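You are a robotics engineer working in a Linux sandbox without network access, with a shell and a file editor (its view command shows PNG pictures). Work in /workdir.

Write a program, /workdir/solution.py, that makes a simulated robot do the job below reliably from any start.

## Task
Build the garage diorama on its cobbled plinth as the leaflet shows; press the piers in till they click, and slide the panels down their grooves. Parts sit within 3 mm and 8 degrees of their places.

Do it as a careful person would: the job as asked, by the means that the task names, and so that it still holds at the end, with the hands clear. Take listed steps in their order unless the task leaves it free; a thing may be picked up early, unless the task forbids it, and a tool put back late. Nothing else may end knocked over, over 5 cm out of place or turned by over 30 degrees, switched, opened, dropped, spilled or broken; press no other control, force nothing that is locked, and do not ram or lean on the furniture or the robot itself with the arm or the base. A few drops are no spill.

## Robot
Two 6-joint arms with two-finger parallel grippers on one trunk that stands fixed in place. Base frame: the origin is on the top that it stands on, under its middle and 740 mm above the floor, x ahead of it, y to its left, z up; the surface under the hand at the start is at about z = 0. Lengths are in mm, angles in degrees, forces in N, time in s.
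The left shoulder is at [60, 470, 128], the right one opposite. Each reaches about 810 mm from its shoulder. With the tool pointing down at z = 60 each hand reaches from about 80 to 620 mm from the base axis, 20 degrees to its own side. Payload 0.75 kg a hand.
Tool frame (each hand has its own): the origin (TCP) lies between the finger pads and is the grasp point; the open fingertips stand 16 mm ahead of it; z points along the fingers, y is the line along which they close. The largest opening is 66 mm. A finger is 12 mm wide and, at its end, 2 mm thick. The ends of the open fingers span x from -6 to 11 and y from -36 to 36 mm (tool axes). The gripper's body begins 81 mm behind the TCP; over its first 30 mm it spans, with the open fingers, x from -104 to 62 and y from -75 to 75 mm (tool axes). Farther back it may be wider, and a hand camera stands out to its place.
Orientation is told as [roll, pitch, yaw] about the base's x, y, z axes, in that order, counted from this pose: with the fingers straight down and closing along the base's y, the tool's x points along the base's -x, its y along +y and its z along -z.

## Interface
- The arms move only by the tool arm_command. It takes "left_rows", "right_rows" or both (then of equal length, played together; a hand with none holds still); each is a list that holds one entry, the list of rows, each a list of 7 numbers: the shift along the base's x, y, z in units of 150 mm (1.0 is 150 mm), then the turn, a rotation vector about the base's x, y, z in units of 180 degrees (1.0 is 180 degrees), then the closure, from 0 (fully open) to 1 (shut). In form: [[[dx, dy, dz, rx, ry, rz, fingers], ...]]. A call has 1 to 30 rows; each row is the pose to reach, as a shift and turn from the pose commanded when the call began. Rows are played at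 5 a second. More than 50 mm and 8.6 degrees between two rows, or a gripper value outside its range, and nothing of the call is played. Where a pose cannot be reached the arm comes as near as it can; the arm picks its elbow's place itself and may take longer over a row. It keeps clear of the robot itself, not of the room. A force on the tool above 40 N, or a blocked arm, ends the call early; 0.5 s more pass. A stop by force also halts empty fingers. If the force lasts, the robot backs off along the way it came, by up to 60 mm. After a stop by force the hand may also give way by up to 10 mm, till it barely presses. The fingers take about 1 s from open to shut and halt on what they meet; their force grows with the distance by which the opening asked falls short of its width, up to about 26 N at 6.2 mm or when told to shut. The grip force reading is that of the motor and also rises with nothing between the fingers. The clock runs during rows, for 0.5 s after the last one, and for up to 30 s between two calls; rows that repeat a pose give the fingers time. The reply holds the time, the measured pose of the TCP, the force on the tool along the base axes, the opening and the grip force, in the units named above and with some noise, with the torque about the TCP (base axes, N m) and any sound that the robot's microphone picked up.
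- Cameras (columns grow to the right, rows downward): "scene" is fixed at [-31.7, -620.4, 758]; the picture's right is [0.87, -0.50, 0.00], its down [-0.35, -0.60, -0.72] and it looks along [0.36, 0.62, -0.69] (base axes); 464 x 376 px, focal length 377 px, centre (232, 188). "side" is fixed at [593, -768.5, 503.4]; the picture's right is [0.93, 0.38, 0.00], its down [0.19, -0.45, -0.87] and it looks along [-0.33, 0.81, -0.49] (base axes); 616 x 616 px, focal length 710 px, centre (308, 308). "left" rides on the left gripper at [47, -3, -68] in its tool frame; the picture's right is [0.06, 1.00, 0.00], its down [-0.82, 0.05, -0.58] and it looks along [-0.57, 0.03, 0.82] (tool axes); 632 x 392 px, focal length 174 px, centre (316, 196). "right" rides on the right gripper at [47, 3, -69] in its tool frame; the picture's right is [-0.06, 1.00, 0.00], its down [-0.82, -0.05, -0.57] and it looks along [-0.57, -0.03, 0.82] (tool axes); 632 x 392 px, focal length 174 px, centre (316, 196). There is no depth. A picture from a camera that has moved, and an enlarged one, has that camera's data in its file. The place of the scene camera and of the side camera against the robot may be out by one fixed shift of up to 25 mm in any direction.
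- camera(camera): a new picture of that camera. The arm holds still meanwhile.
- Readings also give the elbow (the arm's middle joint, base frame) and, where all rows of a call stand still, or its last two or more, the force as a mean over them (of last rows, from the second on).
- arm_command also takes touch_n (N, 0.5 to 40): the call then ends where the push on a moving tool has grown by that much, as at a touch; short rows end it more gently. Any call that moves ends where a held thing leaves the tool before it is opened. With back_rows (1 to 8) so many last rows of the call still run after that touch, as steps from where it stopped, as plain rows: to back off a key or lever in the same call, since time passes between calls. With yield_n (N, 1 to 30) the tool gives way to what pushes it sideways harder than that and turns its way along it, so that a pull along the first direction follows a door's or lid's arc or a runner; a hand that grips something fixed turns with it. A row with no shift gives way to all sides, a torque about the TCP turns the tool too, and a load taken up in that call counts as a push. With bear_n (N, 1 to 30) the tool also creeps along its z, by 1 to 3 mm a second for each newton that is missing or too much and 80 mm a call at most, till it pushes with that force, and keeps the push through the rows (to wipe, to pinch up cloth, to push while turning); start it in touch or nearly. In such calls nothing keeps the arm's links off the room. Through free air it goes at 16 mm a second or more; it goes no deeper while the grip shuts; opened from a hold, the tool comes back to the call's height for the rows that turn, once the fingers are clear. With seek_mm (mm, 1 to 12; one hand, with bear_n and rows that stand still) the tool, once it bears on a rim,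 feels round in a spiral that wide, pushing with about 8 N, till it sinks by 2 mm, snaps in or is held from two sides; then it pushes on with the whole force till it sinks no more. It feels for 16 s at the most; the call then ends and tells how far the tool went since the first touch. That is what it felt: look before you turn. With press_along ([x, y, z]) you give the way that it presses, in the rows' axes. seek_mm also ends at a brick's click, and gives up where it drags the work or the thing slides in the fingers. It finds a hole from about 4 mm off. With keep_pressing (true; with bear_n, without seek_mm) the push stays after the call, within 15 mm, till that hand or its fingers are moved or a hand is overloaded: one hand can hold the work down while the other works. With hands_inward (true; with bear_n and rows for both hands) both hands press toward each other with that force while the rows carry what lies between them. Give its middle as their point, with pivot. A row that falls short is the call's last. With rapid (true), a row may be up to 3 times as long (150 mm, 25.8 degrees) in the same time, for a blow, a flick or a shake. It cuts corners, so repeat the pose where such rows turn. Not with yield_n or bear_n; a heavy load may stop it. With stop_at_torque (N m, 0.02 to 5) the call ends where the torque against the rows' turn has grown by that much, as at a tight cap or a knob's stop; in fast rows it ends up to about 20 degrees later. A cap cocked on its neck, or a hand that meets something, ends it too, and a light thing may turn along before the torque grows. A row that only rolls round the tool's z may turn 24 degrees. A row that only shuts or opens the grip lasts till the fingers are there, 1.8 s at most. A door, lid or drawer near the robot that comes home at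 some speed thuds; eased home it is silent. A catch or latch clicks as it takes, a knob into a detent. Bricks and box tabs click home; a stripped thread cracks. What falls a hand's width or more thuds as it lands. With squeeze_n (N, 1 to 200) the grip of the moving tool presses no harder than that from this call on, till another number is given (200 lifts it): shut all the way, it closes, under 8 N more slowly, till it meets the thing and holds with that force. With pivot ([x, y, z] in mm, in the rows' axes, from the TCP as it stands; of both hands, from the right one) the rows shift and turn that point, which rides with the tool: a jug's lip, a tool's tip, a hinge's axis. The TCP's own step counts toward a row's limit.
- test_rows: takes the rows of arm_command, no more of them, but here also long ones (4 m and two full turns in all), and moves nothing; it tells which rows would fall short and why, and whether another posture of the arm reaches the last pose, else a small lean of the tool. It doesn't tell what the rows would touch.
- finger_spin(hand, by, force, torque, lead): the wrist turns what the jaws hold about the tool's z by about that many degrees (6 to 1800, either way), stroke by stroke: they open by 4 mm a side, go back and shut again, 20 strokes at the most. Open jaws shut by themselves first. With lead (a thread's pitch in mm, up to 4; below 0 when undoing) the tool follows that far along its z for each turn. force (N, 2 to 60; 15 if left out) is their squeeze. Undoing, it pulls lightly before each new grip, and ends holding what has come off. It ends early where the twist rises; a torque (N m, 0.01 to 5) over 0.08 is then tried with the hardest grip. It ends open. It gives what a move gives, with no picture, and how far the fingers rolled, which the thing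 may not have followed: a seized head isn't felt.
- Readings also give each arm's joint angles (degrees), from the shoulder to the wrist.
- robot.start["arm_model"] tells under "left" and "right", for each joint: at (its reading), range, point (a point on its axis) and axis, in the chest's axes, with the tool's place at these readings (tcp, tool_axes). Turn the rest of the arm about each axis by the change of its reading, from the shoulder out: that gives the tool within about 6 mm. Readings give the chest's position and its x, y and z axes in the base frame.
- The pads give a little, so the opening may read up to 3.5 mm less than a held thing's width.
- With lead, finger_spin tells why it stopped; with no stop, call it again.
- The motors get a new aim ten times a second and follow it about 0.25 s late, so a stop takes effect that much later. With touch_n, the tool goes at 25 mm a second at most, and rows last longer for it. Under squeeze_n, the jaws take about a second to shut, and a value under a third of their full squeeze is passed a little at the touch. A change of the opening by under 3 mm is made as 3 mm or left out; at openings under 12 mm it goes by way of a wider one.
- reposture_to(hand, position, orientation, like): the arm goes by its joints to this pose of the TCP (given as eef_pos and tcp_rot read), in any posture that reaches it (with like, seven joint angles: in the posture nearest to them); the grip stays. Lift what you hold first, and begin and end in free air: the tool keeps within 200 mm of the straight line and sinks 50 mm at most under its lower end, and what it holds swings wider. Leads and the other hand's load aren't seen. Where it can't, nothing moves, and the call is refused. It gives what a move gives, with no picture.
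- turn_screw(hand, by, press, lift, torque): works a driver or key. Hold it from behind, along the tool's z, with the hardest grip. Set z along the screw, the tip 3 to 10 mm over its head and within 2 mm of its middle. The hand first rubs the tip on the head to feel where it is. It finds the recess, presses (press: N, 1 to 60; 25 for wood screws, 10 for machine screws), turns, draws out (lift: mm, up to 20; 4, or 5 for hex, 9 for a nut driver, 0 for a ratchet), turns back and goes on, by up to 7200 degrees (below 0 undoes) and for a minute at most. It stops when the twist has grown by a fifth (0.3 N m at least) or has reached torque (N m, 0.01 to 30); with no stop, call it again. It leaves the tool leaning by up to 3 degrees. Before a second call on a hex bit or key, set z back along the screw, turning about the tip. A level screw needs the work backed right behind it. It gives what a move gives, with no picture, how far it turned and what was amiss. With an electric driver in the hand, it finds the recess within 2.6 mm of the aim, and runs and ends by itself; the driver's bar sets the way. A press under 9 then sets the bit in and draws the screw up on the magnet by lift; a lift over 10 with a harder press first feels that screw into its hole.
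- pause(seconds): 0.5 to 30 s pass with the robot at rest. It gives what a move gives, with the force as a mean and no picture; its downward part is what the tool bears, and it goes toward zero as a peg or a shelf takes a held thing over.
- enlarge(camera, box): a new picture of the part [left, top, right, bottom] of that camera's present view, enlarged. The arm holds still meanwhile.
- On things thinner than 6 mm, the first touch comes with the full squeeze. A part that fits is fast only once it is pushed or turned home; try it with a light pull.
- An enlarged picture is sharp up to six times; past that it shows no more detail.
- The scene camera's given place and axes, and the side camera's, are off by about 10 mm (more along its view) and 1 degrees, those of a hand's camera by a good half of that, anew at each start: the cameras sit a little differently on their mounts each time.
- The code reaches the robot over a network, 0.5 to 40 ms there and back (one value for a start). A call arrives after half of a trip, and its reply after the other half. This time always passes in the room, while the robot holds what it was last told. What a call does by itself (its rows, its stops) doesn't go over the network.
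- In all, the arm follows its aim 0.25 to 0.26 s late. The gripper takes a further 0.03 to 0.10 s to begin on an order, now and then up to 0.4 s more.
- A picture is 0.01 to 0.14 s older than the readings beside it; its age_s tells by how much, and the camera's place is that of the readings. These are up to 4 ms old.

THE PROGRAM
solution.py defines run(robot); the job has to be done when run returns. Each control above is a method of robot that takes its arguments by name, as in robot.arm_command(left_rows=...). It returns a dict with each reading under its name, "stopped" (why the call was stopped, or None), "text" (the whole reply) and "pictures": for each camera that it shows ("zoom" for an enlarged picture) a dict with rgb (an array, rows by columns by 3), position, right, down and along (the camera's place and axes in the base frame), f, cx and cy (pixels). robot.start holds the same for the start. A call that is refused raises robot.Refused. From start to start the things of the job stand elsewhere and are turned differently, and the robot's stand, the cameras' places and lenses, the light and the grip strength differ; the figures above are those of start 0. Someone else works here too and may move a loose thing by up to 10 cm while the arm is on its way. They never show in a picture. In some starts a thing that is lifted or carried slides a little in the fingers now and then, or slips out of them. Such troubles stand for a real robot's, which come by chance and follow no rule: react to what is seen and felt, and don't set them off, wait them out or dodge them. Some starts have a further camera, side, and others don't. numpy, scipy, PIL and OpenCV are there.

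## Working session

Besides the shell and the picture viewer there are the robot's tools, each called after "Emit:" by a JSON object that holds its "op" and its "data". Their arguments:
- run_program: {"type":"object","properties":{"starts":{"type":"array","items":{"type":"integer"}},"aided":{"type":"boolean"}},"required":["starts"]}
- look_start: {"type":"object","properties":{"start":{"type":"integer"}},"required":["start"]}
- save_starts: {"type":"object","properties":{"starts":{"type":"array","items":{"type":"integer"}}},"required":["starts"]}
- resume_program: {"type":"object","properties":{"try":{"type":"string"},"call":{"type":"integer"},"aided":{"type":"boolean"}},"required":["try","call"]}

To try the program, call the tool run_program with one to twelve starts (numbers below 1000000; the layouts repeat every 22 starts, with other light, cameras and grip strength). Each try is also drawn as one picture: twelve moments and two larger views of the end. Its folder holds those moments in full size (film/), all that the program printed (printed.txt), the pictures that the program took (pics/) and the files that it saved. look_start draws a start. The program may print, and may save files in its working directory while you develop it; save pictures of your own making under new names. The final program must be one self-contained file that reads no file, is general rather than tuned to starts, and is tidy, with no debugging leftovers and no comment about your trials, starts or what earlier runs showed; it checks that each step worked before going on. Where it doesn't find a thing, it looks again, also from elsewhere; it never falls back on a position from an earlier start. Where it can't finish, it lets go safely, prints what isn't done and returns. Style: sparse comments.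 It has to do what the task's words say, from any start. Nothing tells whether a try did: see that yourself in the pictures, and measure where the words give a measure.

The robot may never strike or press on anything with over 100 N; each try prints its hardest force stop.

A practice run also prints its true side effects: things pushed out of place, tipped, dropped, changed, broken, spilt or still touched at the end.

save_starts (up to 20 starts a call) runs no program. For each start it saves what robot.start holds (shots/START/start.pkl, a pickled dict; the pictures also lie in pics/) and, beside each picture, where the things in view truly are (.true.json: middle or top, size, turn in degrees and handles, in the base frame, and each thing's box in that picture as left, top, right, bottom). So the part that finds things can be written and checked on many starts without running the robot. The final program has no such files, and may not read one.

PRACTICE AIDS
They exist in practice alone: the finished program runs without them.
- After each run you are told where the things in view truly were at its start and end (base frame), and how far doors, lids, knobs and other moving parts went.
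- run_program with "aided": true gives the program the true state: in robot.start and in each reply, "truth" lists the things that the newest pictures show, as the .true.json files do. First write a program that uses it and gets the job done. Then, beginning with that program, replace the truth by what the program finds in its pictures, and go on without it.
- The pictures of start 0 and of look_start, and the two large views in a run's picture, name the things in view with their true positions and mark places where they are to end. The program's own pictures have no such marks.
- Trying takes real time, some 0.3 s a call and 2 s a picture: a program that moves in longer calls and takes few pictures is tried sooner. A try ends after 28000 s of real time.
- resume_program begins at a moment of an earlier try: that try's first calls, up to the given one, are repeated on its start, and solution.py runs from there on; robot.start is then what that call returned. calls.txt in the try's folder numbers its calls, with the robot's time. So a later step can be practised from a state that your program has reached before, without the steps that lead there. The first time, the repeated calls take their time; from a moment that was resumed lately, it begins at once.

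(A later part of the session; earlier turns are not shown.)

```bash
cd /workdir && cat src/m2_view.py src/m3_fit.py
```

```text
MAT_HALF = np.array([165.0, 430.0])
MAT_TOP = 5.0
GRID = 20.0
GRID_HALF = np.array([150.0, 400.0])


class View:
    """A picture with its camera's place T (camera to mat frame)."""

    def __init__(self, picture, camera):
        self.camera = camera
        self.rgb = np.ascontiguousarray(picture["rgb"])
        self.f = float(picture["f"])
        self.c = np.array([picture["cx"], picture["cy"]], float) - 0.5
        axes = np.array([picture["right"], picture["down"], picture["along"]], float).T
        self.told = pose(picture["position"], squared_up(axes))
        self.T = self.told.copy()
        self.size = np.array(self.rgb.shape[1::-1])
        self.grey = np.zeros(2)
        self.level = float(np.log(np.percentile(self.rgb[::4, ::4].mean(2), 85) + 6))
        self.q = self.hand = None

    def blurred(self, sigma):
        image = self.rgb.astype(np.float32)
        return cv2.GaussianBlur(image, (0, 0), sigma) if sigma > 0.5 else image

    def rays(self, uv):
        return np.c_[(np.asarray(uv, float) - self.c) / self.f, np.ones(len(uv))]

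    def project(self, points):
        p = (np.asarray(points, float) - self.T[:3, 3]) @ self.T[:3, :3]
        return p[..., :2] / np.maximum(p[..., 2:], 1e-3) * self.f + self.c

    def inside(self, uv, margin=0):
        return ((uv >= margin) & (uv <= self.size - 1 - margin)).all(-1)

    def on_plane(self, uv, z):
        """Where pixels meet the level z, and the sine of the rays' dip."""
        d = unit(self.rays(uv) @ self.T[:3, :3].T)
        dip = np.maximum(-d[:, 2], 1e-3)
        return self.T[:3, 3] + d * ((self.T[2, 3] - z) / dip)[:, None], dip

    def lattice(self, step):
        u, v = np.meshgrid(*(np.arange(step // 2, n, step) for n in self.size))
        return np.c_[u.ravel(), v.ravel()]

    def clear(self):
        """A mask of the pixels that the hand leaves free."""
        rays = unit(self.rays(self.lattice(4)) @ self.T[:3, :3].T)
        free = self.hand.shape.cast(self.hand.T, self.T[:3, 3], rays)[0] == np.inf
        free = cv2.erode(free.reshape((self.size[1] + 1) // 4, -1).astype(np.float32), np.ones((3, 3)))
        return cv2.resize(free, self.size.tolist())

    def tones(self, rgb):
        """Redness and blueness against the mat's colour, and brightness; all logarithmic."""
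        log = np.log(np.asarray(rgb, np.float32) + 6)
        return (log[..., 0] - log[..., 1] - self.grey[0], log[..., 2] - log[..., 1] - self.grey[1],
                log.mean(-1))


def mat_colour(views, guess):
    """The commonest colour beside thin bright lines on the table, which is the mat's."""
    tones = []
    for view in views:
        smooth = cv2.medianBlur(view.rgb, 7)
        uv = grid_points(view, smooth.min(2) > 45)[0]
        u, v = np.round(uv[view.on_plane(uv, MAT_TOP)[1] > 0.6]).astype(int).T
        tones.append(np.column_stack(view.tones(smooth[v, u])[:2]) + view.grey)
    tones = np.concatenate(tones)
    tones = tones[tones[:, 1] - tones[:, 0] > -0.25]
    if len(tones) < 200:
        return guess
    tones = tones[::len(tones) // 1000 + 1]
    near = norm(tones[:, None] - tones) < 0.04
    return np.median(tones[near[near.sum(1).argmax()]], 0)


def mat_and_wood(view):
    red, blue, light = view.tones(cv2.blur(view.rgb, (5, 5)))
    mat = (np.hypot(red, blue) < 0.085) & (light > 4.1)
    level = np.median(light[mat]) if mat.any() else 4.7
    mat &= (light > level - 0.55) & (light < level + 0.45)
    wood = (red > 0.17) & (red < 0.45) & (blue < -0.3) & (light > level - 0.1)
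    return mat, wood


def grid_points(view, mask):
    """Middles of thin bright lines within the mask, and their normals."""
    image = np.log(view.rgb.astype(np.float32).mean(2) + 8)
    sigma = 1.1
    x = np.arange(-4, 5.0)
    k0 = np.exp(-x * x / 2 / sigma ** 2)
    k0 /= k0.sum()
    k1 = x * k0 / sigma ** 2
    k2 = (x * x / sigma ** 2 - 1) * k0 / sigma ** 2
    k2 -= k2.sum() * k0
    gx, gy, xx, yy, xy = (cv2.sepFilter2D(image, -1, a, b)
                          for a, b in ((k1, k0), (k0, k1), (k2, k0), (k0, k2), (k1, k1)))
    spread = np.hypot((xx - yy) / 2, xy)
    ridge = np.maximum(spread - (xx + yy) / 2, 1e-6)
    valley = cv2.dilate(spread + (xx + yy) / 2, np.ones((7, 7)))
    a, b, total = (cv2.GaussianBlur(ridge * m, (0, 0), 2.5) for m in (yy - xx, -2 * xy, 2 * spread))
    angle = 0.5 * np.arctan2(b, a)
    nx, ny = np.cos(angle), np.sin(angle)
    offset = (gx * nx + gy * ny) / ridge
    good = ((ridge > 0.007) & (np.abs(offset) < 0.55) & (np.hypot(a, b) > 0.75 * total)
            & (valley < ridge + 0.003) & (cv2.erode(mask.astype(np.uint8), np.ones((5, 5))) > 0))
    good[:4] = good[-4:] = good[:, :4] = good[:, -4:] = False
    v, u = np.nonzero(good)
    normal = np.c_[nx[good], ny[good]]
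    return np.c_[u, v] + normal * offset[good][:, None], normal


def snap_to_grid(T, rays, axis, f, scales):
    """Refines a camera's place so that rays meet the nearest grid lines across their axis."""
    index = np.arange(len(rays))
    for scale in scales:
        R, t = T[:3, :3], T[:3, 3]
        d = rays @ R.T
        line = t + d * ((MAT_TOP - t[2]) / d[:, 2:])
        line[index, axis] = np.round((line[index, axis] - GRID_HALF[axis]) / GRID) * GRID + GRID_HALF[axis]
        p = (line - t) @ R
        flat = p[:, :2] / p[:, 2:]
        along = np.eye(3)[1 - axis] @ R
        normal = unit((along[:, :2] - flat * along[:, 2:])[:, ::-1] * [-1, 1])
        miss = f * ((flat - rays[:, :2]) * normal).sum(1)
        g = np.c_[normal, -(normal * flat).sum(1)] * (f / p[:, 2:]) @ R.T
        J = np.c_[-g, np.cross(g, line - t)]
        weight = 1 / (1 + (miss / scale) ** 2) ** 2
        H = (J.T * weight) @ J + np.diag([0.01] * 3 + [10] * 3)
        T = nudged(T, -np.linalg.solve(H, (J.T * weight) @ miss))
    return T, miss, H


def place_by_grid(view, reach=0.12):
    """The camera's place as the mat's grid gives it, up to whole squares, and its covariance."""
    uv, normal = grid_points(view, mat_and_wood(view)[0])
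    spot, dip = view.on_plane(uv, MAT_TOP)
    use = np.flatnonzero((dip > 0.45) & (np.abs(spot[:, :2]) < MAT_HALF + 30).all(1))
    if len(use) < 150:
        return None
    use = use[::len(use) // 2500 + 1]
    rays = view.rays(uv[use])
    planes = unit(np.cross(rays, np.c_[-normal[use, 1], normal[use, 0], np.zeros(len(use))]))
    R = view.T[:3, :3]
    for scale in (reach, 0.7 * reach, 0.05, 0.04, 0.03, 0.03, 0.03):
        world = planes @ R.T
        along = (np.abs(world[:, 1]) < np.abs(world[:, 0])).astype(int)
        miss = world[np.arange(len(world)), along]
        J = np.cross(world, np.eye(3)[along])
        weighted = J.T / (1 + (miss / scale) ** 2) ** 2
        pull = weighted @ miss + 0.5 * rotvec(R @ view.T[:3, :3].T)
        R = rot(-np.linalg.solve(weighted @ J + 0.5 * np.eye(3), pull)) @ R
    keep = np.abs(miss) < 0.06
    rays, axis = rays[keep], 1 - along[keep]
    if min((axis == 0).sum(), (axis == 1).sum()) < 40:
        return None
    heights = (view.T[2, 3] - MAT_TOP) * np.exp(np.linspace(-reach, reach, 49))
    zoom = view.f / 174
    for lean in ((0, 0, 0), (1, 0, 0), (-1, 0, 0), (0, 1, 0), (0, -1, 0)):
        turned = rot(1.2 * DEG * np.array(lean)) @ R
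        d, k = unit(rays[::3] @ turned.T), axis[::3]
        slope = -d[np.arange(len(d)), k] / d[:, 2]
        waves = np.exp(2j * np.pi * heights[:, None] * slope / GRID) * d[:, 2] ** 2
        sums = np.c_[waves[:, k == 0].sum(1), waves[:, k == 1].sum(1)]
        best = np.abs(sums).sum(1).argmax()
        phase = GRID_HALF - np.angle(sums[best]) / (2 * np.pi) * GRID
        xy = phase + np.round((view.T[:2, 3] - phase) / GRID) * GRID
        T, miss, H = snap_to_grid(pose([*xy, MAT_TOP + heights[best]], turned), rays, axis, view.f,
                                  (3 * zoom, 2 * zoom, 1.5 * zoom, zoom, 0.7 * zoom, 0.5, 0.4, 0.4))
        if min((np.abs(miss[axis == k]) < 0.7).mean() for k in (0, 1)) > 0.75:
            return T, np.linalg.inv(H) * 0.6
    return None


def surface_samples(view, step):
    """Table points that look like mat (+1) or like bare wood (-1)."""
    mat, wood = mat_and_wood(view)
    uv = view.lattice(step)
    spot, dip = view.on_plane(uv, MAT_TOP)
    sign = mat[uv[:, 1], uv[:, 0]].astype(int) - wood[uv[:, 1], uv[:, 0]]
    use = (sign != 0) & (dip > 0.35)
    return spot[use, :2], sign[use]


def find_mat(views):
    """The mat's rough place in the frame that the views are given in."""
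    cell, span = 5.0, 1000.0
    n = int(2 * span / cell)
    spots, signs = (np.concatenate(a) for a in zip(*(surface_samples(v, 2) for v in views)))
    best = (-np.inf, None)
    for yaw in np.arange(-40, 41, 2) * DEG:
        index = np.floor((spots @ rot_z(yaw)[:2, :2] + span) / cell).astype(int)
        use = ((index >= 0) & (index < n)).all(1)
        votes = np.zeros((n, n), np.float32)
        np.add.at(votes, tuple(index[use].T), signs[use])
        votes = np.sign(votes)
        window = (2 * MAT_HALF / cell).astype(int)
        score = ndimage.uniform_filter(votes, window, mode="constant")
        ring = ndimage.uniform_filter(votes, window + 16, mode="constant") * np.prod((window + 16) / window)
        score = 2 * score - ring
        i = np.unravel_index(score.argmax(), score.shape)
        if score[i] > best[0]:
            best = (score[i], pose(rot_z(yaw) @ [*(np.array(i) * cell - span), 0], rot_z(yaw)))
    return best[1]


def whole_squares(views):
    """The shift by whole grid squares that best puts the mat's border where the views show it."""
    spots, signs = (np.concatenate(a) for a in zip(*(surface_samples(v, 3) for v in views)))

    def misfit(shift):
        out = (np.abs(spots + shift) - MAT_HALF).max(1)
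        return ((out > 2) & (out < 45) & (signs > 0)).sum() + ((out < -2) & (signs < 0)).sum()

    shifts = [GRID * np.array(s) for s in itertools.product(range(-5, 6), repeat=2)]
    return min(shifts, key=lambda s: misfit(s) + 0.01 * s @ s)


PROFILE = np.arange(-15, 16)


def likeness(view, rgb):
    """How much colours look like each paint, from 0 to 1."""
    red, blue, light = view.tones(rgb)
    light = light - view.level
    plain = (0.3 - np.hypot(red - 0.05, blue + 0.05)) / 0.15
    scores = [np.minimum((red - 0.15) / 0.15, (red + 0.8 * blue - 0.01) / 0.12),
              (blue - red - 0.2) / 0.2,
              np.minimum((-red - blue - 0.15) / 0.15, (0.05 - red) / 0.1),
              np.minimum(plain, (-light - 0.45) / 0.4),
              np.minimum.reduce([(red - blue - 0.06) / 0.07, (0.56 - red + blue) / 0.15, (light + 1.6) / 0.6]),
              np.minimum((0.15 - np.hypot(red, blue - 0.02)) / 0.08, (light + 1.5) / 0.4),
              (-light - 0.2) / 0.4, np.ones_like(red), np.ones_like(red)]
    return np.clip(np.stack(scores, -1), 0, 1)


def first_hits(things, origin, rays):
    reach, paint, normal = (np.array(a) for a in zip(*(t.shape.cast(t.T, origin, rays) for t in things)))
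    nearest = reach.argmin(0), np.arange(len(rays))
    return reach[nearest], paint[nearest], normal[nearest]


def outline(thing, view, others):
    """Points of a thing's edges that a view should show, their normals in it, the paints beside them, weights."""
    eye, marks = view.T[:3, 3], thing.shape.marks @ thing.T[:3, :3].T
    points = marks[:, 0] + thing.T[:3, 3]
    rays = unit(points - eye)
    front = (marks[:, 2:] * rays[:, None]).sum(2) < 0
    sharp = (marks[:, 2] * marks[:, 3]).sum(1) < 0.8
    across = np.cross(rays, marks[:, 1])
    keep = (np.where(sharp, front.any(1), front.sum(1) == 1) & (norm(across) > 0.2)
            & (rays @ view.T[:3, 2] > 0.3) & view.inside(view.project(points), 3))
    points, tangent, across = points[keep], marks[keep, 1], unit(across[keep])
    reach = norm(points - eye)
    aside = across * np.maximum(0.2, reach / view.f)[:, None]
    hits = first_hits([thing, view.hand, *others], eye, unit(np.r_[points - aside, points, points + aside] - eye))
    (near_a, near, near_b), (paint_a, _, paint_b), (normal_a, _, normal_b) = (np.split(a, 3) for a in hits)
    slack = 1 + 5 * norm(aside)
    jump = np.maximum(near_a, near_b) > reach + 2 * slack
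    weight = np.where((paint_a != paint_b), 1, 0.3 * (jump | ((normal_a * normal_b).sum(1) < 0.8)))
    keep = (weight > 0) & (near > reach - 0.6) & (np.maximum(paint_a, paint_b) < HAND_PAINT)
    uv = view.project(points)
    normal = unit((view.project(points + 0.1 * tangent) - uv)[:, ::-1] * [1, -1])
    normal *= np.sign(((view.project(points + aside) - uv) * normal).sum(1))[:, None]
    return points[keep], normal[keep], np.c_[paint_a, paint_b][keep], weight[keep]


def edge_profiles(view, uv, normal, paints, step):
    """Across each edge: the picture's gradient, and how well it suits the paints."""
    image = view.blurred(0.45 * step)
    spots = (uv[:, None] + step * PROFILE[:, None] * normal[:, None]).astype(np.float32)
    along = (step * normal[:, None, ::-1] * [1, -1]).astype(np.float32)
    rgb = np.mean([cv2.remap(image, spots + k * along, None, cv2.INTER_LINEAR, borderMode=cv2.BORDER_REPLICATE)
                   for k in (-1, 0, 1)], 0)
    slope = norm(np.gradient(rgb, axis=1))
    like = likeness(view, rgb)
    a, b = (np.take_along_axis(like, paints[:, k, None, None], 2)[..., 0] for k in (0, 1))
    before, after = (np.clip(np.arange(len(PROFILE)) + k, 0, len(PROFILE) - 1) for k in (-2, 2))
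    shade = np.log(rgb.mean(2) + 6)
    dark = np.isin(paints, (BLACK, HOLE)) @ [1, -1]
    # Glossy paint shows its colour only a little way in from its edge.
    deep_a, deep_b = (np.maximum(m, 0.7 * ndimage.maximum_filter1d(m, 5, 1, origin=k)) for m, k in ((a, 2), (b, -2)))
    contrast = dark[:, None] * (shade[:, after] - shade[:, before] - 0.25 * dark[:, None])
    suits = deep_a[:, before] * deep_b[:, after] * np.clip(1 + 4 * contrast, 0, 1)
    beyond, within = (ndimage.uniform_filter1d(m, 5, 1, origin=k)[:, cells] for m, k, cells in ((a, -2, after), (b, 2, before)))
    own = (paints[:, :1] != paints[:, 1:]) * np.maximum((paints[:, :1] < BLACK) * beyond, (paints[:, 1:] < BLACK) * within)
    strength = slope / (slope + 2 + 0.05 * rgb.mean(2))
    return slope, strength * (0.1 + 0.9 * suits) * (1 - 0.7 * own)


def fit(thing, views, spread, others=(), frame=None, levels=(1, 0.3, 0, 0)):
    """Moves a thing till its edges meet those in the views; spread is in the frame's axes (mm and degrees)."""
    frame = pose(thing.middle) if frame is None else frame
    basis = np.kron(np.eye(2), frame[:3, :3]) * spread * np.repeat([1, DEG], 3)
    start, x, chance = thing.T, np.zeros(6), np.random.default_rng(0)
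    for level in levels:
        rows, centre = [], frame[:3, 3] + basis[:3] @ x
        for view in views:
            points, normal, paints, weight = outline(thing, view, others)
            if len(points) < 4:
                continue
            uv = view.project(points)
            pull = np.stack([((view.project(points + 0.1 * e) - uv) * normal).sum(1) / 0.1 for e in np.eye(3)], 1)
            J = np.c_[pull, np.cross(points - centre, pull)] @ basis
            step = max(0.8, 0.22 * np.median(norm(pull)), level * np.percentile(norm(J), 80) / 5.5)
            slope, score = edge_profiles(view, uv, normal, paints, step)
            noise = np.hypot(0.5, 0.25 * norm(pull) / step) * math.sqrt(1 + weight.sum() / 15)
            rows.append((J / step, slope, score, weight, noise, np.clip(0.3 * norm(pull) / step, 0.9, 3)))
        if not rows:
            thing.fit = 0.0
            return thing
        J, slope, score, share, noise, slack = (np.concatenate(a) for a in zip(*rows))
        # The few edges that alone fix a direction count for more.
        lever = np.einsum("ni,ij,nj->n", J, np.linalg.inv((J.T * share) @ J + 8 * np.eye(6)), J) ** 0.8
        weight = share * lever / np.average(lever, weights=share)
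        index, move = np.arange(len(J)), np.zeros(6)
        if level:
            wide = np.pad(ndimage.maximum_filter1d(score, 2, 1) + score, ((0, 0), (1, 1))) / 2
            for scale in (1, 0.4, 0.15):
                tries = move + level * scale * chance.normal(size=(900, 6)) * (np.arange(900) > 0)[:, None]
                cells = np.clip(np.rint(tries @ J.T).astype(int) - PROFILE[0] + 1, 0, len(PROFILE) + 1)
                move = tries[(wide[index, cells] @ weight / weight.sum() - 0.004 * norm(x + tries) ** 2).argmax()]
        left, mid, right = slope[:, :-2], slope[:, 1:-1], slope[:, 2:]
        peaks = PROFILE[1:-1] + (right - left) / 2 / np.maximum(2 * mid - left - right, 1e-6)
        score = score[:, 1:-1] * ((mid >= left) & (mid > right))
        for width in (2, 1.5, 1.2, 1):
            near = score * np.exp(-0.5 * ((peaks - (J @ move)[:, None]) / (width * slack[:, None])) ** 2)
            best = index, near.argmax(1)
            trust = J.T * weight * near[best] / noise ** 2
            move = np.linalg.solve(trust @ J + np.eye(6), trust @ np.clip(peaks[best], -20, 20) - x)
        x = x + move
        thing.T, thing.fit = nudged(start, basis @ x, frame[:3, 3]), weight @ near[best] / (weight.sum() + 3)
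    return thing
```

```bash
cd /workdir && cat dev/trace.py dev/d10.py dev/res.py dev/t_state.py dev/sf.py dev/ed.py; ls runs; ls runs/025*
```

```text
# ---- development tracing ----
import pickle, time, json, traceback, os
np.set_printoptions(suppress=True, linewidth=200, precision=2)
U6 = np.array([1, 1, 1, 57.3, 57.3, 57.3])
TR = dict(robot=None, n=0, fits=[], bench=None, label='')
def note(*a): open('trace.txt', 'a').write('%4d %6.1f ' % (TR['robot'].n, TR['robot'].t) + ' '.join(str(x) for x in a) + '\n')
class Logged:
    def __init__(s, robot, n=0):
        s.robot = robot; s.start = robot.start; s.Refused = robot.Refused; s.log = []; s.n = n; s.t = 0
    def __getattr__(s, name):
        def call(**k):
            try: r = getattr(s.robot, name)(**k)
            except s.Refused as e: note('   !! REFUSED', name, str(e)[:150]); raise
            s.n += 1; s.t = r.get('time', s.t)
            s.log.append(dict(n=s.n, name=name, args=k, reply={a: b for a, b in r.items() if a != 'pictures'}))
            x = ' | '.join(l for l in r.get('text', '').split('\n') if 'heard' in l)
            if r.get('stopped') or x: note('   !!', r.get('stopped') or '', x)
            return r
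        return call
def save(name, o): pickle.dump(o, open(name + '.pkl', 'wb'))
def vdict(v):
    d = dict(v.__dict__); d.pop('clear', 0); h = d.pop('hand'); d['tool'] = h.T; d['opening'] = 2 * abs(h.shape.solids[0][0][0, 1]) - 1
    d['rgb'] = cv2.imencode('.png', d['rgb'])[1]; return d
def tdict(t): return (getattr(t.shape, 'name', 'plinth' if t.shape is PLINTH else 'seat'), t.T.copy())
def adict(a): return {k: v for k, v in a.__dict__.items() if k not in ('robot', 'lens')}
def bdict(b):
    return dict(arms=[adict(a) for a in b.arms], busy=b.busy and b.busy.name, plinth=b.plinth and b.plinth.T, fixtures=[t.T for t in b.fixtures], loose=[tdict(t) for t in b.loose],
                built=[tdict(t) for t in b.built], bare=np.packbits(b.bare), ground=np.round(b.ground).astype(np.uint16), n=TR['robot'].n)
def wrap(owner, name, before=None, after=None):
    f = owner[name] if isinstance(owner, dict) else getattr(owner, name)
    def g(*a, **k):
        c = before(*a, **k) if before else None
        try: r = f(*a, **k)
        except Trouble as e:
            if not hasattr(e, 'told'): e.told = 1; note('   TROUBLE in', name, e)
            raise
        if after: after(r, c, *a, **k)
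        return r
    if isinstance(owner, dict): owner[name] = g
    else: setattr(owner, name, g)
def fit_after(r, T0, thing, views, spread, others=(), frame=None, levels=None):
    import sys
    who = [sys._getframe(k).f_code.co_name for k in range(2, 8)]; who = [w for w in who if w in ('approach', 'measure', 'track', 'sight_seat', 'confirm', 'inspect')]
    if not who: return
    F = frame if frame is not None else pose(thing.middle); p = F[:3, 3] if who[0] in ('sight_seat', 'track') else apply(T0, (0, 0, 0))
    d = np.r_[(apply(thing.T @ inv(T0), p) - p) @ F[:3, :3], gap(thing.T, T0)[3:] @ F[:3, :3]] * U6
    note('   fit#%d' % len(TR['fits']), who[0], '%.2f' % thing.fit, d)
    TR['fits'].append(dict(who=who[0], name=tdict(thing)[0], T0=T0, T=thing.T, fit=thing.fit, views=[vdict(v) for v in views], spread=spread, others=[tdict(t) for t in others], frame=frame, n=TR['robot'].n))
wrap(globals(), 'fit', lambda thing, *a, **k: thing.T.copy(), fit_after)
def desc(T): return 'lean %.0f az %.0f' % (np.arccos(-T[2, 2]) / DEG, math.atan2(-T[1, 0], -T[0, 0]) / DEG)
def chose(c, _, bench, place, avoid):
    m = c.move; note('MOVE', c.kind.name, c.arm.name, 'cost %.1f' % m.cost, c.part.middle.round(), desc(c.part.T @ m.turn @ m.grasp), '->', m.target[:3, 3].round(), desc(m.target @ m.grasp), 'goal' if m.final else 'STATION', '' if m.wary else 'UNWARY')
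wrap(globals(), 'choose', None, chose)
def step_begin(bench, place, *a):
    k = PLACES.index(place); TR.setdefault('states', {})[k] = bdict(bench); note('==== step', k, place.kind.name); TR['label'] += ' %d:' % k
wrap(globals(), 'install', step_begin)
def touched(r, c, s, aim, entry):
    note('   touch', r, 'aim', aim * [1, 1, 57.3], 'off', s.offset() * U6 - [0, 0, entry, 0, 0, 0], 'Fz %.0f' % s.arm.force[2], 'calls', TR['robot'].n - c); TR['label'] += 'i' if r else '.'
wrap(Arm, 'settle', lambda *a, **k: TR['robot'].n, lambda r, c, a, T, tip=(0, 0, 0), *x, **k: note('        settle', r, TR['robot'].n - c, a.miss(T, tip) * U6, 'q3 %.0f' % (a.q[2] / DEG)))
wrap(Carry, 'touch_down', lambda *a: TR['robot'].n, touched)
wrap(Carry, 'slide', None, lambda r, c, s, miss: note('   slide', r, s.offset() * U6, 'F', s.arm.force, 'unlatched', s.bench.unlatched()))
wrap(globals(), 'press', lambda b, *a: b.unlatched(), lambda r, c, b, spot, *a: (note('   press', spot.round(), c, '->', b.unlatched()), TR.__setitem__('label', TR['label'] + 'p')))
wrap(Carry, 'take', None, lambda r, c, s, *a: note('   took', 'w %.1f' % s.arm.opening, gap(s.hold, inv(s.move.grasp)) * U6))
for name in ('approach', 'bring', 'let_go', 'confirm', 'insert', 'stand'): wrap(Carry, name)
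def searched(r, c, b, area, views, rounds):
    TR['searches'] = TR.get('searches', 0) + 1; TR['label'] += 'S'
    save('search%d' % TR['searches'], dict(views=[vdict(v) for v in views], area=area, bench=c))
    note('searched', np.ravel(area).round(), len(views), 'views; missing', [k.name for k in b.missing()])
    for t in b.loose: note('     ', t.shape.name, t.middle.round(1), 'up', t.T[:3, 2], 'yaw %.0f' % (heading(t.T) / DEG), 'fit %.2f' % t.fit)
    if b.missing(): print('missing', [k.name for k in b.missing()])
wrap(Bench, 'search', lambda b, *a: bdict(b), searched)
KINDS = {p.kind.name: p.kind for p in PLACES}
def restore(bench, D):
    for a, d in zip(bench.arms, D['arms']): a.__dict__.update(d)
    bench.busy = {a.name: a for a in bench.arms}.get(D['busy']); bench.plinth = Thing(PLINTH, D['plinth'])
    bench.fixtures = [Thing(s, T) for s, T in zip((ARM_BASE, ARM_BASE, MAST), D['fixtures'])]
    bench.loose, bench.built = ([Thing(KINDS[n], T) for n, T in D[k]] for k in ('loose', 'built'))
    bench.bare = np.unpackbits(D['bare']).reshape(MAP_SIZE) > 0; bench.ground = D['ground'].astype(np.float32)
    if 'clicks' not in D['arms'][0]: bench.arms[0].clicks = sum(t.shape.clicks for t in bench.built)
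real_run = run
def run(robot):
    TR['robot'] = robot = Logged(robot); t0 = time.time(); G = globals()
    if 'RESUME' in G:
        import zlib, base64
        k, D = pickle.loads(zlib.decompress(base64.b64decode(RESUME))); robot.n = D['n']
        for n in ('left', 'right'):
            robot.start.setdefault('pictures', {}).setdefault(n, dict(rgb=np.zeros((392, 632, 3), np.uint8), f=174, cx=316, cy=196, right=X, down=Y, along=Z, position=X))
        def survey(b):
            restore(b, D)
            for a in b.arms: a.lens.f = a.lens_f
        Bench.survey = survey
        inst = install
        G['install'] = lambda bench, place, *a: inst(bench, place, *a) if PLACES.index(place) >= k else None
    if 'LAST' in G:
        inst2 = G['install']
        def limited(bench, place, *a):
            if PLACES.index(place) > LAST: TR.setdefault('states', {})[PLACES.index(place)] = bdict(bench); raise Trouble('dev stop')
            return inst2(bench, place, *a)
        G['install'] = limited
    wrap(Bench, '__init__', None, lambda r, c, b, robot: [setattr(a, 'lens_f', a.lens.f) for a in b.arms])
    try: real_run(robot)
    except Exception: print(traceback.format_exc()[-900:])
    finally:
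        print(TR['label'], '| calls', robot.n, 't', robot.t, 'real %.0f' % (time.time() - t0))
        save('log', robot.log); save('fits', TR['fits']); save('states', TR.get('states', {}))

def slide(self, miss):
    arm, height = self.arm, np.inf
    def home(): return self.bench.unlatched() < self.unlatched if self.kind.clicks else self.height() < 1
    long = self.height() > 12
    if 'nominal' in MODE: miss = 0.3 * miss
    if long and 'light' in MODE: arm.grip(0, squeeze_n=2)
    while 1.5 < self.height() < height - 1.5:
        height = self.height()
        if long and 'slow' in MODE:
            q = arm.solve(self.tool_for(max(height - 36, -1), miss)); arm.send([q + arm.lead(q, np.clip((q - arm.q) / (0.3 * DEG), -1, 1))], touch_n=15)
        else:
            arm.line(self.tool_for(max(height - 10, -1.5), miss), step=4)
        note('     s', self.offset() * U6, arm.opening, arm.force)
    if long and 'light' in MODE: arm.grip(0, squeeze_n=200)
    for push in range(2, 31 if self.kind.clicks else 19, 4):
        if home() or (push > 12 and self.height() > 4): break
        arm.send([arm.aim_for(arm.solve(self.tool_for(self.height() - 1, miss)) - arm.q, push)])
        self.check_hold()
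    return home() or (self.height() < 2 and not self.kind.clicks)
Carry.slide = slide
wrap(Carry, 'slide', None, lambda r, c, s, miss: note('   slide', r, s.offset() * U6, 'F', s.arm.force, 'unlatched', s.bench.unlatched()))
# usage: res.py RUN STEP -> writes dev/_res.py, prints the call number
import sys,pickle,zlib,base64
D=pickle.load(open('/workdir/runs/%s/states.pkl'%sys.argv[1],'rb'))[int(sys.argv[2])]
open('/workdir/dev/_res.py','w').write('\nRESUME = %r\n'%base64.b64encode(zlib.compress(pickle.dumps((int(sys.argv[2]),D)),9)))
print('call',D['n'])
# usage: t_state.py RUN STEP : plan the rest offline from a saved state
exec(open('/workdir/dev/lib.py').read())
import sys
def desc(T): return 'lean %.0f az %.0f'%(np.arccos(-T[2,2])/DEG, math.atan2(-T[1,0],-T[0,0])/DEG)
def bench_from(D):
    b=obj(Bench,{}); b.arms=[obj(Arm,dict(a,clicks=0)) for a in D['arms']]; b.busy=None; b.plinth=Thing(PLINTH,D['plinth'])
    b.fixtures=[Thing(s,T) for s,T in zip((ARM_BASE,ARM_BASE,MAST),D['fixtures'])]
    b.loose,b.built=([tload(t) for t in D[k]] for k in ('loose','built'))
    b.bare=np.unpackbits(D['bare']).reshape(MAP_SIZE)>0; b.ground=D['ground'].astype(np.float32)
    b.floor=np.float32(MAT_TOP)*(np.abs(map_points())<MAT_HALF).all(2); return b
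def simulate(b,first,last=18,verbose=True):
    out=[]
    for place in PLACES[first:last]:
        for k in range(5):
            t=time.time()
            try: c=choose(b,place,[])
            except Trouble as e: print('NO PLAN',e); out.append('NONE'); break
            m=c.move; part=c.part
            if verbose: print('%-12s %-5s cost %.1f %s %s | %s | %s at %s up %s (%.1fs)'%(place.kind.name[:12],m.arm.name,m.cost,part.middle.round(),desc(part.T@m.turn@m.grasp),desc(m.target@m.grasp),'goal' if m.final else 'station',m.target[:3,3].round(),m.target[:3,2].round(1),time.time()-t),'' if m.wary else 'UNWARY')
            if k==0: out.append('%s %.1f'%(place.kind.name[:5],m.cost))
            part.T=m.target
            if m.final: b.loose.remove(part); b.built.append(part); break
            out[-1]+='*'
    return out
if __name__=='__main__':
    k=int(sys.argv[2]); simulate(bench_from(pickle.load(open('/workdir/runs/%s/states.pkl'%sys.argv[1],'rb'))[k]),k,int(sys.argv[3]) if sys.argv[3:] else 18)
# usage: sf.py RUN scale idx... ; shows fits
exec(open('/workdir/dev/lib.py').read())
import sys
F=load_fits(sys.argv[1]); ims=[]; sc=float(sys.argv[2])
for i in sys.argv[3:]:
    raw=i.endswith('r'); i=int(i.rstrip('r')); f=F[i]
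    for v in f['views']:
        th=[] if f['name']=='seat' or raw else [Thing(KINDS[f['name']],f['T'])]
        ims.append(label(overlay(v,th,scale=sc),'%d %s %.2f'%(i,f['who'],f['fit'])))
show(tile(ims))
def sub(p,a,b,n=1):
    p='/workdir/'+('src/' if '/' not in p else '')+p; s=open(p).read(); assert s.count(a)>=1,(p,a); open(p,'w').write(s.replace(a,b) if n==0 else s.replace(a,b,n))
def between(p,a,b,new):
    p='/workdir/'+('src/' if '/' not in p else '')+p; s=open(p).read(); i=s.index(a); j=s.index(b,i) if b else len(s); open(p,'w').write(s[:i]+new+s[j:])
002_start1
004_start2
005_start2
006_start2
007_start2
007_start9
008_start9
009_start9
010_start2
010_start9
011_start2
011_start9
012_start2
013_start2
014_start2
015_start2
016_start2
017_start2
018_start0
018_start1
018_start3
018_start4
018_start5
018_start6
018_start7
018_start8
019_start2
020_start0
021_start0
022_start0
023_start0
023_start1
023_start3
024_start0
025_start0
calls.txt
film
film.png
fits.pkl
log.pkl
pics
printed.txt
solution.py
states.pkl
trace.txt
```

```bash
cd /workdir && cat runs/025_start0/trace.txt | sed -n '/step 10/,$p' | cut -c1-170
```

```text
 370  512.3 ==== step 10 yard panel
 370  512.3 MOVE yard panel left cost 2.8 [-40. 235.  24.] lean 5 az 90 -> [-120.    0.    5.] lean 5 az 0 STATION 
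 372  517.5    fit#32 approach 0.53 [ 0.28 -0.14 -0.02  0.22  0.09 -0.18]
 373  518.9         settle True 0 [-0.01 -0.79  1.19 -0.16 -0.18  0.32] q3 118
 376  521.8    fit#33 measure 0.55 [-0.17  0.14  0.01 -0.07  0.05  0.15]
 376  521.8    took w 2.8 [ 0.23  0.14 -1.64 -0.07  0.11  0.15]
 378  526.1    fit#34 measure 0.54 [ 0.15 -0.09  0.04 -0.04 -0.01 -0.1 ]
 385  531.8         settle True 6 [ 0.44 -0.13  0.34 -0.05 -0.09 -0.27] q3 82
 387  533.7    touch False aim [0. 0. 0.] off [-1.27 -0.3   0.59 -0.02 -0.09  0.11] Fz 6 calls 8
 391  536.7    fit#35 confirm 0.33 [ 0.27 -0.49  0.05  1.38 -0.62 -0.36]
 391  536.7 MOVE yard panel right cost 1.2 [-120.   -0.   23.] lean 30 az -0 -> [111. -40.  29.] lean 30 az 90 goal 
 394  547.6    fit#36 approach 0.51 [ 0.05  0.36 -0.08  0.26 -0.18 -0.17]
 395  549.0         settle True 0 [ 0.26 -0.75  0.43  0.06  0.06  0.1 ] q3 81
 398  551.7    fit#37 measure 0.60 [ 0.07  0.45  0.16 -0.04 -0.17  0.31]
 398  551.7    took w 2.8 [-0.64  0.45 -0.5  -0.04 -0.2   0.31]
 400  557.6    fit#38 measure 0.57 [ 0.18 -0.25 -0.02 -0.    0.   -0.35]
 402  557.6    fit#39 track 0.65 [ 0.06 -0.18 -0.2   0.    0.02  0.06]
 409  563.7         settle True 6 [ 0.06 -0.24 -0.3   0.07 -0.04 -0.17] q3 55
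 411  565.6    touch True aim [0. 0. 0.] off [-0.19 -0.48 -3.03  0.32 -0.19  0.22] Fz 3 calls 8
 412  565.6    fit#40 measure 0.59 [-0.13 -0.13  0.04 -0.01 -0.22 -0.16]
 413  567.4         settle True 0 [-0.19  0.41 -0.19  0.08 -0.11  0.04] q3 59
 415  569.3    touch True aim [0. 0. 0.] off [ 0.4   0.02 -3.14  0.24 -0.36  0.15] Fz 1 calls 2
 416  569.3    fit#41 measure 0.52 [-0.04  0.1   0.05  0.04 -0.17  0.15]
 416  569.3    fit#42 measure 0.53 [ 0.15  0.12 -0.41  0.05 -0.18  0.18]
 416  569.3    fit#43 measure 0.54 [ 0.01 -0.01 -0.07  0.04  0.01  0.02]
 417  571.7    !!  heard: pop
 417  571.7      s [-0.31 -0.92  1.   -0.04 -0.05 -0.16] 2.8 [3.1 2.7 3.9]
 417  571.7    slide True [-0.31 -0.92  1.   -0.04 -0.05 -0.16] F [3.1 2.7 3.9] unlatched 1
 422  574.7    fit#44 track 0.64 [-0.07  0.29 -0.27 -0.05 -0.01  0.02]
 422  574.7    fit#45 confirm 0.38 [ 0.06  1.4   1.11  0.85  0.16 -0.15]
 426  582.0         settle True 1 [-0.43  1.13 -0.09  0.15 -0.02  0.15] q3 70
 430  586.0    press [111. -80.  68.] 1 -> 1
 434  590.8         settle True 1 [-0.61  0.58 -0.17  0.02 -0.01 -0.22] q3 59
 436  592.3    !!  heard: snap
 437  594.0    press [111.   0.  97.] 1 -> 0
 437  594.0 ==== step 11 yard panel
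 437  594.0 MOVE yard panel left cost 4.3 [-40. 355.  24.] lean 40 az 90 -> [ 71. -80.  29.] lean 40 az 0 goal 
 440  603.7    fit#46 approach 0.48 [ 0.21 -0.89 -0.11  0.09  0.08 -0.  ]
 442  605.8         settle True 1 [-0.18  0.73 -0.35 -0.26 -0.12 -0.07] q3 120
 445  608.5    fit#47 measure 0.61 [-0.49  0.2   0.2  -0.02 -0.26  0.23]
 445  608.5    took w 2.8 [-0.31  0.2   2.02 -0.02 -0.29  0.23]
 447  613.8    fit#48 measure 0.59 [ 0.13 -0.22  0.22  0.03 -0.47 -0.11]
 449  613.8    fit#49 track 0.67 [ 0.12 -0.16  0.09  0.01  0.04 -0.02]
 452  616.9         settle True 2 [ 0.01  0.19 -0.61  0.27 -0.06 -0.26] q3 29
 454  618.8    touch True aim [0. 0. 0.] off [ 0.42 -0.1  -7.83  0.29 -0.5   0.17] Fz -2 calls 4
 455  618.8    fit#50 measure 0.56 [ 0.1   0.12 -0.21  0.    0.44  0.17]
 456  620.1    !! stopped in row 1 (left hand): the force on the tool changed by as much as was asked; the commanded pose now lies on the row's line, as far along as the 
 456  620.1      s [ 0.42  0.48 11.94  0.76 -0.92  0.12] 2.8 [ 2.8 -6.7  0. ]
 457  621.0    !! stopped in row 1 (left hand): the force on the tool changed by as much as was asked; the commanded pose now lies on the row's line, as far along as the 
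 457  621.0      s [ 0.36  0.21 12.39  0.3  -0.19  0.24] 2.8 [-0.8  0.5 -0.3]
 458  621.8    !!  heard: pop
 459  622.5    !!  heard: snap
 460  623.2    slide False [ 0.23  0.9   6.88  0.14  0.33 -0.03] F [ 3.8 -7.   4.4] unlatched 0
 462  625.4    fit#51 measure 0.60 [-0.01  0.08  0.07 -0.04 -0.18  0.17]
 474  634.5         settle False 12 [ 0.3  -1.16  4.59 -0.66 -0.24 -0.17] q3 29
 475  635.2    touch True aim [-0.21  0.22 -0.06] off [ 0.23  0.76 -8.26  0.33 -0.68 -0.01] Fz 2 calls 13
 476  635.2    fit#52 measure 0.57 [ 0.    0.12  0.04  0.05 -0.2   0.18]
 477  636.9    !! stopped in row 1 (left hand): the force on the tool changed by as much as was asked; the commanded pose now lies on the row's line, as far along as the 
 477  636.9      s [ 0.24  0.55  8.22  0.12 -0.34  0.11] 2.8 [-7.  17.1 -1.2]
 478  638.2    !! stopped in row 1 (left hand): the force on the tool changed by as much as was asked; the commanded pose now lies on the row's line, as far along as the 
 478  638.2      s [-0.95 -0.69  5.65 -0.22  0.03  0.02] 2.8 [ 1.2  0.  -1.6]
 479  639.7    !! stopped in row 1 (left hand): the force on the tool changed by as much as was asked; the commanded pose now lies on the row's line, as far along as the 
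 479  639.7      s [-0.23 -0.69  6.53 -0.01 -0.04  0.07] 2.8 [  4.1 -12.    1.7]
 482  642.0    slide False [ 0.78  1.32 14.03  0.67 -0.61  0.19] F [-4.9 13.2  0.1] unlatched 2
 484  643.9    fit#53 measure 0.59 [-0.24 -0.16  0.02 -0.02 -0.   -0.16]
 494  651.8         settle True 10 [-0.24 -0.14 -0.38  0.11 -0.01  0.  ] q3 29
 496  653.8    touch True aim [-0.39 -0.02 -0.07] off [ 0.34  0.48 -6.87  0.32 -0.29  0.13] Fz 3 calls 12
 497  653.8    fit#54 measure 0.59 [-0.1  -0.25  0.18  0.01 -0.4  -0.24]
 498  655.1    !! stopped in row 1 (left hand): the force on the tool changed by as much as was asked; the commanded pose now lies on the row's line, as far along as the 
 498  655.1      s [ 0.49  0.68  8.96  0.05 -0.59  0.04] 2.8 [ 1.1 -3.  -1.7]
 499  656.0    !! stopped in row 1 (left hand): the force on the tool changed by as much as was asked; the commanded pose now lies on the row's line, as far along as the 
 499  656.0      s [ 0.32  0.37  8.29 -0.1   0.07  0.11] 2.8 [ 1.9 -5.3  0.7]
 503  659.0    !!  heard: snap
 503  659.0    slide True [ 0.25  0.86  0.69 -0.27  0.52 -0.09] F [-4.5 12.9  5.6] unlatched 1
 504  659.8    !!  heard: pop
 508  662.1    fit#55 track 0.57 [ 0.5  -0.25  0.1  -0.    0.01 -0.02]
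 508  662.1    fit#56 confirm 0.57 [ 0.73  0.2   0.54 -0.33 -0.32 -0.31]
 513  673.9         settle True 1 [-0.91  0.34  1.26  0.23 -0.12  0.15] q3 75
 516  676.2    !!  heard: snap
 517  677.7    press [ 31. -80.  69.] 2 -> 1
 520  681.5         settle True 0 [-0.34 -0.48 -0.41 -0.04  0.09 -0.08] q3 70
 522  682.9    !!  heard: snap
 523  684.5    press [111. -80.  68.] 1 -> 0
 523  684.5 ==== step 12 roof
 523  684.5 MOVE roof right cost 2.3 [ 110. -317.   29.] lean 45 az 99 -> [71. 55. 91.] lean 45 az 90 goal 
 525  689.3    fit#57 approach 0.46 [ 0.4  -0.25 -0.37  0.17 -0.18  0.09]
 526  690.8         settle True 0 [-0.42 -0.67  0.75  0.2   0.11 -0.15] q3 99
 529  693.5    fit#58 measure 0.43 [ 0.35  0.05 -0.33 -0.01 -0.03  0.03]
 529  693.5    fit#59 measure 0.44 [ 0.42  0.06 -0.46  0.   -0.01  0.03]
 529  693.5    fit#60 measure 0.44 [ 0.01  0.01 -0.03 -0.    0.01 -0.  ]
 529  693.5    took w 20.8 [-0.12  0.05 -1.6  -0.01 -0.16  0.03]
 531  698.4    fit#61 measure 0.37 [-0.01  0.18  0.15  0.02 -0.05  0.17]
 531  698.4    fit#62 measure 0.37 [-0.07  0.21  0.36  0.01 -0.04  0.12]
 531  698.4    fit#63 measure 0.37 [ 0.    0.04 -0.   -0.    0.   -0.05]
 533  698.4    fit#64 track 0.00 [0. 0. 0. 0. 0. 0.]
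 546  709.1         settle False 12 [ 1.17 -0.07  0.79 -0.05 -0.02 -0.14] q3 50
 547  709.9    touch True aim [0. 0. 0.] off [-0.71 -0.29 -3.83 -0.19  0.13  0.19] Fz -2 calls 13
 548  709.9    fit#65 measure 0.39 [ 0.   -0.04 -0.09  0.02  0.05 -0.07]
 549  710.9      s [-0.21 -0.34  0.56  0.17 -0.02 -0.13] 20.8 [ 6.7  6.6 -2. ]
 549  710.9    slide True [-0.21 -0.34  0.56  0.17 -0.02 -0.13] F [ 6.7  6.6 -2. ] unlatched 0
 554  713.9    fit#66 track 0.59 [-0.08 -0.73 -0.06 -0.01 -0.01  0.14]
 554  713.9    fit#67 confirm 0.44 [ 0.08  0.63  0.09 -0.1   0.05 -0.24]
 554  713.9 ==== step 13 chimney
 554  713.9 MOVE chimney right cost 2.1 [ -15. -401.   22.] lean 35 az 145 -> [ 71.  12. 121.] lean 35 az 90 goal 
 556  719.7    fit#68 approach 0.63 [ 0.34 -0.71 -0.27  0.07  0.06 -0.33]
 558  722.1         settle True 1 [ 0.28 -0.28 -0.14  0.18  0.04 -0.34] q3 113
 561  724.7    fit#69 measure 0.63 [-0.48  0.06  0.68  0.01 -0.43 -0.06]
 561  724.7    took w 13.3 [-0.42  0.06  0.67  0.01 -0.67 -0.06]
 563  729.9    fit#70 measure 0.59 [-0.04 -0.    0.01 -0.    0.04  0.01]
 565  729.9    fit#71 track 0.64 [-0.29  0.48 -0.12 -0.03 -0.01 -0.02]
 565  729.9    fit#72 sight_seat 0.46 [-0.07  0.02  0.48  0.01 -0.   -0.16]
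 567  732.3         settle True 1 [-0.45  0.33  0.69  0.11 -0.01 -0.05] q3 54
 568  733.0    touch True aim [0. 0. 0.] off [-0.44  0.25 -4.44  0.35 -0.25  0.08] Fz -4 calls 2
 569  733.0    fit#73 measure 0.55 [ 0.13  0.01  0.04 -0.    0.15  0.02]
 569  733.0    fit#74 measure 0.57 [ 0.5   0.02 -0.27 -0.01  0.81  0.05]
 569  733.0    fit#75 measure 0.55 [ 0.04  0.02 -0.02 -0.    0.01  0.04]
 570  734.3      s [-0.98 -1.3   1.2  -0.05  0.18  0.02] 13.3 [14.4 14.5  3.2]
 574  737.3    !!  heard: pop, pop
 575  738.0    !!  heard: snap
 575  738.0    slide True [-0.34 -0.58  1.02 -0.24  0.07  0.07] F [ 1.7  3.  22.9] unlatched 1
 576  738.9    !!  heard: pop
 580  741.2    fit#76 track 0.70 [-0.    0.32 -0.35 -0.07 -0.06  0.13]
 580  741.2    fit#77 confirm 0.59 [ 0.95  0.85  1.23 -0.43  0.2  -0.3 ]
 583  746.7         settle True 0 [-0.37  0.42  0.04  0.11 -0.03 -0.04] q3 51
 586  748.9    !!  heard: snap, snap
 587  750.5    press [ 71.  -7. 122.] 2 -> 0
 587  750.5 ==== step 14 drum
 587  750.5 MOVE drum right cost 1.4 [-146. -326.   18.] lean 20 az -94 -> [ 68. -40.  21.] lean 20 az 75 goal 
 590  758.3    fit#78 approach 0.42 [-0.02  0.9  -0.08  0.07  0.01 -0.3 ]
 591  759.8         settle True 0 [ 0.39 -0.19  0.99  0.27  0.13  0.15] q3 134
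 594  762.4    fit#79 measure 0.57 [-0.19  0.08  0.   -0.01  0.17  0.01]
 594  762.4    took w 15.2 [-1.39  0.08 -1.03 -0.01  0.23  0.01]
 597  770.6    fit#80 measure 0.31 [-0.01 -0.12 -0.03 -0.01  0.07  0.02]
 597  770.6    fit#81 measure 0.36 [ 0.08 -0.18 -0.07  0.    0.32  0.01]
 597  770.6    fit#82 measure 0.32 [-0.   -0.06  0.01  0.01  0.01 -0.01]
 597  770.6    fit#83 measure 0.28 [ 1.09 -0.16 -0.19  0.    3.8   0.01]
 597  770.6    fit#84 measure 0.28 [ 0.03 -0.07  0.01  0.01  0.06 -0.01]
 597  770.6    fit#85 measure 0.34 [ -2.62  -0.17   1.03   0.   -10.59   0.01]
 597  770.6    fit#86 measure 0.30 [-0.09 -0.07  0.04  0.01 -0.16 -0.01]
 597  770.6    fit#87 measure 0.25 [ 1.09 -0.01 -0.63 -0.01  3.47  0.01]
 597  770.6    fit#88 measure 0.27 [ 0.07  0.07 -0.05 -0.01  0.06 -0.  ]
 597  770.6    fit#89 measure 0.14 [-2.65  0.12  0.88 -0.   -3.01 -0.01]
 597  770.6    fit#90 measure 0.14 [-0.06  0.19  0.13 -0.   -0.04 -0.04]
 599  770.6    fit#91 track 0.58 [ 0.09 -0.07 -0.1  -0.02 -0.02  0.01]
 600  772.7         settle True 0 [ 0.64 -0.09 -1.17  0.34 -0.12 -0.28] q3 71
 602  774.5    touch True aim [0. 0. 0.] off [ 0.12  0.22 -4.06  0.49 -0.01  0.44] Fz 2 calls 2
 603  774.5    fit#92 measure 0.52 [ 0.07  0.08  0.08  0.01 -0.01 -0.02]
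 604  775.7      s [ 0.07 -0.53 -0.33 -0.12  0.04  0.5 ] 15.2 [ 3.8  4.8 11.1]
 604  775.7    slide True [ 0.07 -0.53 -0.33 -0.12  0.04  0.5 ] F [ 3.8  4.8 11.1] unlatched 0
 609  778.7    fit#93 track 0.53 [-0.23 -0.06 -0.08 -0.01 -0.   -0.09]
 609  778.7    fit#94 confirm 0.54 [-0.18 -0.02 -0.27 -0.29  0.43 -0.01]
 609  778.7 ==== step 15 drum
 609  778.7 MOVE drum right cost 1.3 [-121. -410.   18.] lean 13 az -105 -> [  -9. -113.   21.] lean 12 az -30 goal 
 612  787.6    fit#95 approach 0.47 [ 0.58  0.31 -0.04  0.07  0.03  0.44]
 613  789.0         settle True 0 [ 0.59 -0.34 -0.16  0.23 -0.25  0.27] q3 144
 616  791.7    fit#96 measure 0.51 [ 0.2   0.15  0.39 -0.02  0.07  0.01]
 616  791.7    took w 15.2 [ 0.14  0.15 -0.15 -0.02  0.26  0.01]
 618  796.3    fit#97 measure 0.42 [-0.04  0.04 -0.05  0.01  0.19 -0.01]
 618  796.3    fit#98 measure 0.45 [-0.1   0.03  0.21  0.01  0.64 -0.02]
 618  796.3    fit#99 measure 0.43 [-0.01 -0.01  0.03  0.01  0.01 -0.02]
 620  796.3    fit#100 track 0.53 [ 0.    0.54 -0.12  0.05 -0.02 -0.03]
 622  798.8         settle True 1 [-0.68 -0.35 -0.66  0.16 -0.09 -0.26] q3 85
 625  801.8    touch False aim [0. 0. 0.] off [ 0.7  -0.27 -0.38 -0.1   0.57  0.17] Fz 13 calls 4
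 627  802.9    fit#101 measure 0.41 [-0.14 -0.02 -0.1   0.    0.15 -0.01]
 627  802.9    fit#102 measure 0.43 [-0.19 -0.04  0.05  0.    0.48 -0.01]
 627  802.9    fit#103 measure 0.41 [-0.01 -0.01  0.02  0.01  0.01 -0.01]
 628  803.8         settle True 1 [ 0.34 -0.45 -0.61 -0.22 -0.2  -0.7 ] q3 86
 630  805.7    touch True aim [-0.34  0.13 -0.28] off [-0.55  0.63 -4.62  0.37  0.41  0.61] Fz 4 calls 3
 631  805.7    fit#104 measure 0.50 [ 0.14 -0.08  0.09 -0.01  0.12  0.  ]
 632  806.9      s [-0.11  0.15 -0.35 -0.15 -0.15  0.62] 15.2 [ 1.1  4.7 12. ]
 632  806.9    slide True [-0.11  0.15 -0.35 -0.15 -0.15  0.62] F [ 1.1  4.7 12. ] unlatched 0
 637  809.9    fit#105 track 0.49 [-1.15  0.1   0.25  0.07 -0.03 -0.51]
 637  809.9    fit#106 confirm 0.59 [ 0.03 -0.02  0.    0.13  0.74 -0.16]
 637  809.9 ==== step 16 pump
 637  809.9 MOVE pump right cost 1.2 [ -30. -290.   37.] lean 13 az 179 -> [-14.  12.  21.] lean 12 az -0 goal 
 640  819.0    fit#107 approach 0.40 [ 0.49  0.02  0.04  0.06 -0.04  0.46]
 641  820.6         settle True 0 [-0.12 -0.46  0.38  0.03  0.07  0.14] q3 112
 644  823.5    fit#108 measure 0.49 [ 0.02  0.01  0.2  -0.04 -0.29  0.05]
 644  823.5    took w 17.1 [-0.27  0.01 -0.33 -0.04 -0.35  0.05]
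 647  832.0    fit#109 measure 0.49 [ 0.03  0.06  0.13 -0.04 -0.16  0.05]
 649  832.0    fit#110 track 0.57 [ 0.22 -0.42 -0.14 -0.02  0.02  0.45]
 658  839.9         settle True 8 [ 0.21 -0.23 -0.89 -0.1  -0.12 -0.09] q3 50
 660  841.7    touch True aim [0. 0. 0.] off [-0.15 -0.69 -3.93 -0.34  0.3   0.05] Fz -1 calls 10
 661  841.7    fit#111 measure 0.48 [-0.43  0.19 -0.02 -0.04 -0.28  0.09]
 662  843.0      s [ 0.7  -0.24  0.49  0.04 -0.15 -0.08] 17.1 [ 9.2 19.5  2.3]
 662  843.0    slide True [ 0.7  -0.24  0.49  0.04 -0.15 -0.08] F [ 9.2 19.5  2.3] unlatched 0
 667  846.1    fit#112 track 0.58 [-0.14  0.05 -0.07 -0.08 -0.02 -0.  ]
 667  846.1    fit#113 confirm 0.54 [ 0.03 -0.11  0.38  0.14  0.15 -0.13]
 667  846.1 ==== step 17 lantern
 667  846.1 MOVE lantern right cost 1.9 [ -30. -360.   58.] lean 42 az -83 -> [-16. 122.  21.] lean 42 az 45 goal 
 669  851.9    fit#114 approach 0.43 [ 0.13  1.6   0.08  0.64  0.05 -0.01]
 670  854.1         settle True 0 [-0.38 -0.65 -0.33  0.2   0.03  0.01] q3 115
 673  857.0    fit#115 measure 0.45 [-1.37  0.08  0.53 -0.   -0.63  0.02]
 673  857.0    took w 3.4 [-1.49  0.08 -0.39 -0.   -0.63  0.02]
 676  864.5    fit#116 measure 0.55 [-0.35 -0.15  0.33  0.03 -0.51 -0.1 ]
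 678  864.5    fit#117 track 0.62 [-0.02 -0.46  0.11  0.04 -0.02  0.11]
 681  867.9         settle True 2 [-0.23  0.54  0.39  0.18  0.3   0.52] q3 59
 683  869.8    touch True aim [0. 0. 0.] off [-0.39  0.18 -3.61 -0.03  0.19 -0.56] Fz 4 calls 4
 684  869.8    fit#118 measure 0.40 [ 0.18  0.28  0.03 -0.06  0.09  0.19]
 684  869.8    fit#119 measure 0.54 [ 0.95  0.33  0.93 -0.05  0.05  0.21]
 684  869.8    fit#120 measure 0.53 [-0.    0.03  0.   -0.01  0.    0.03]
 685  871.0      s [-0.14  0.16 -0.41 -0.08 -0.02 -0.21] 3.4 [1.3 5.1 3.7]
 685  871.0    slide True [-0.14  0.16 -0.41 -0.08 -0.02 -0.21] F [1.3 5.1 3.7] unlatched 0
 690  875.0    fit#121 track 0.65 [-0.09  0.01  0.04  0.   -0.01 -0.11]
 690  875.0    fit#122 confirm 0.54 [-1.   -0.68 -0.17 -0.61  0.81  0.07]
```

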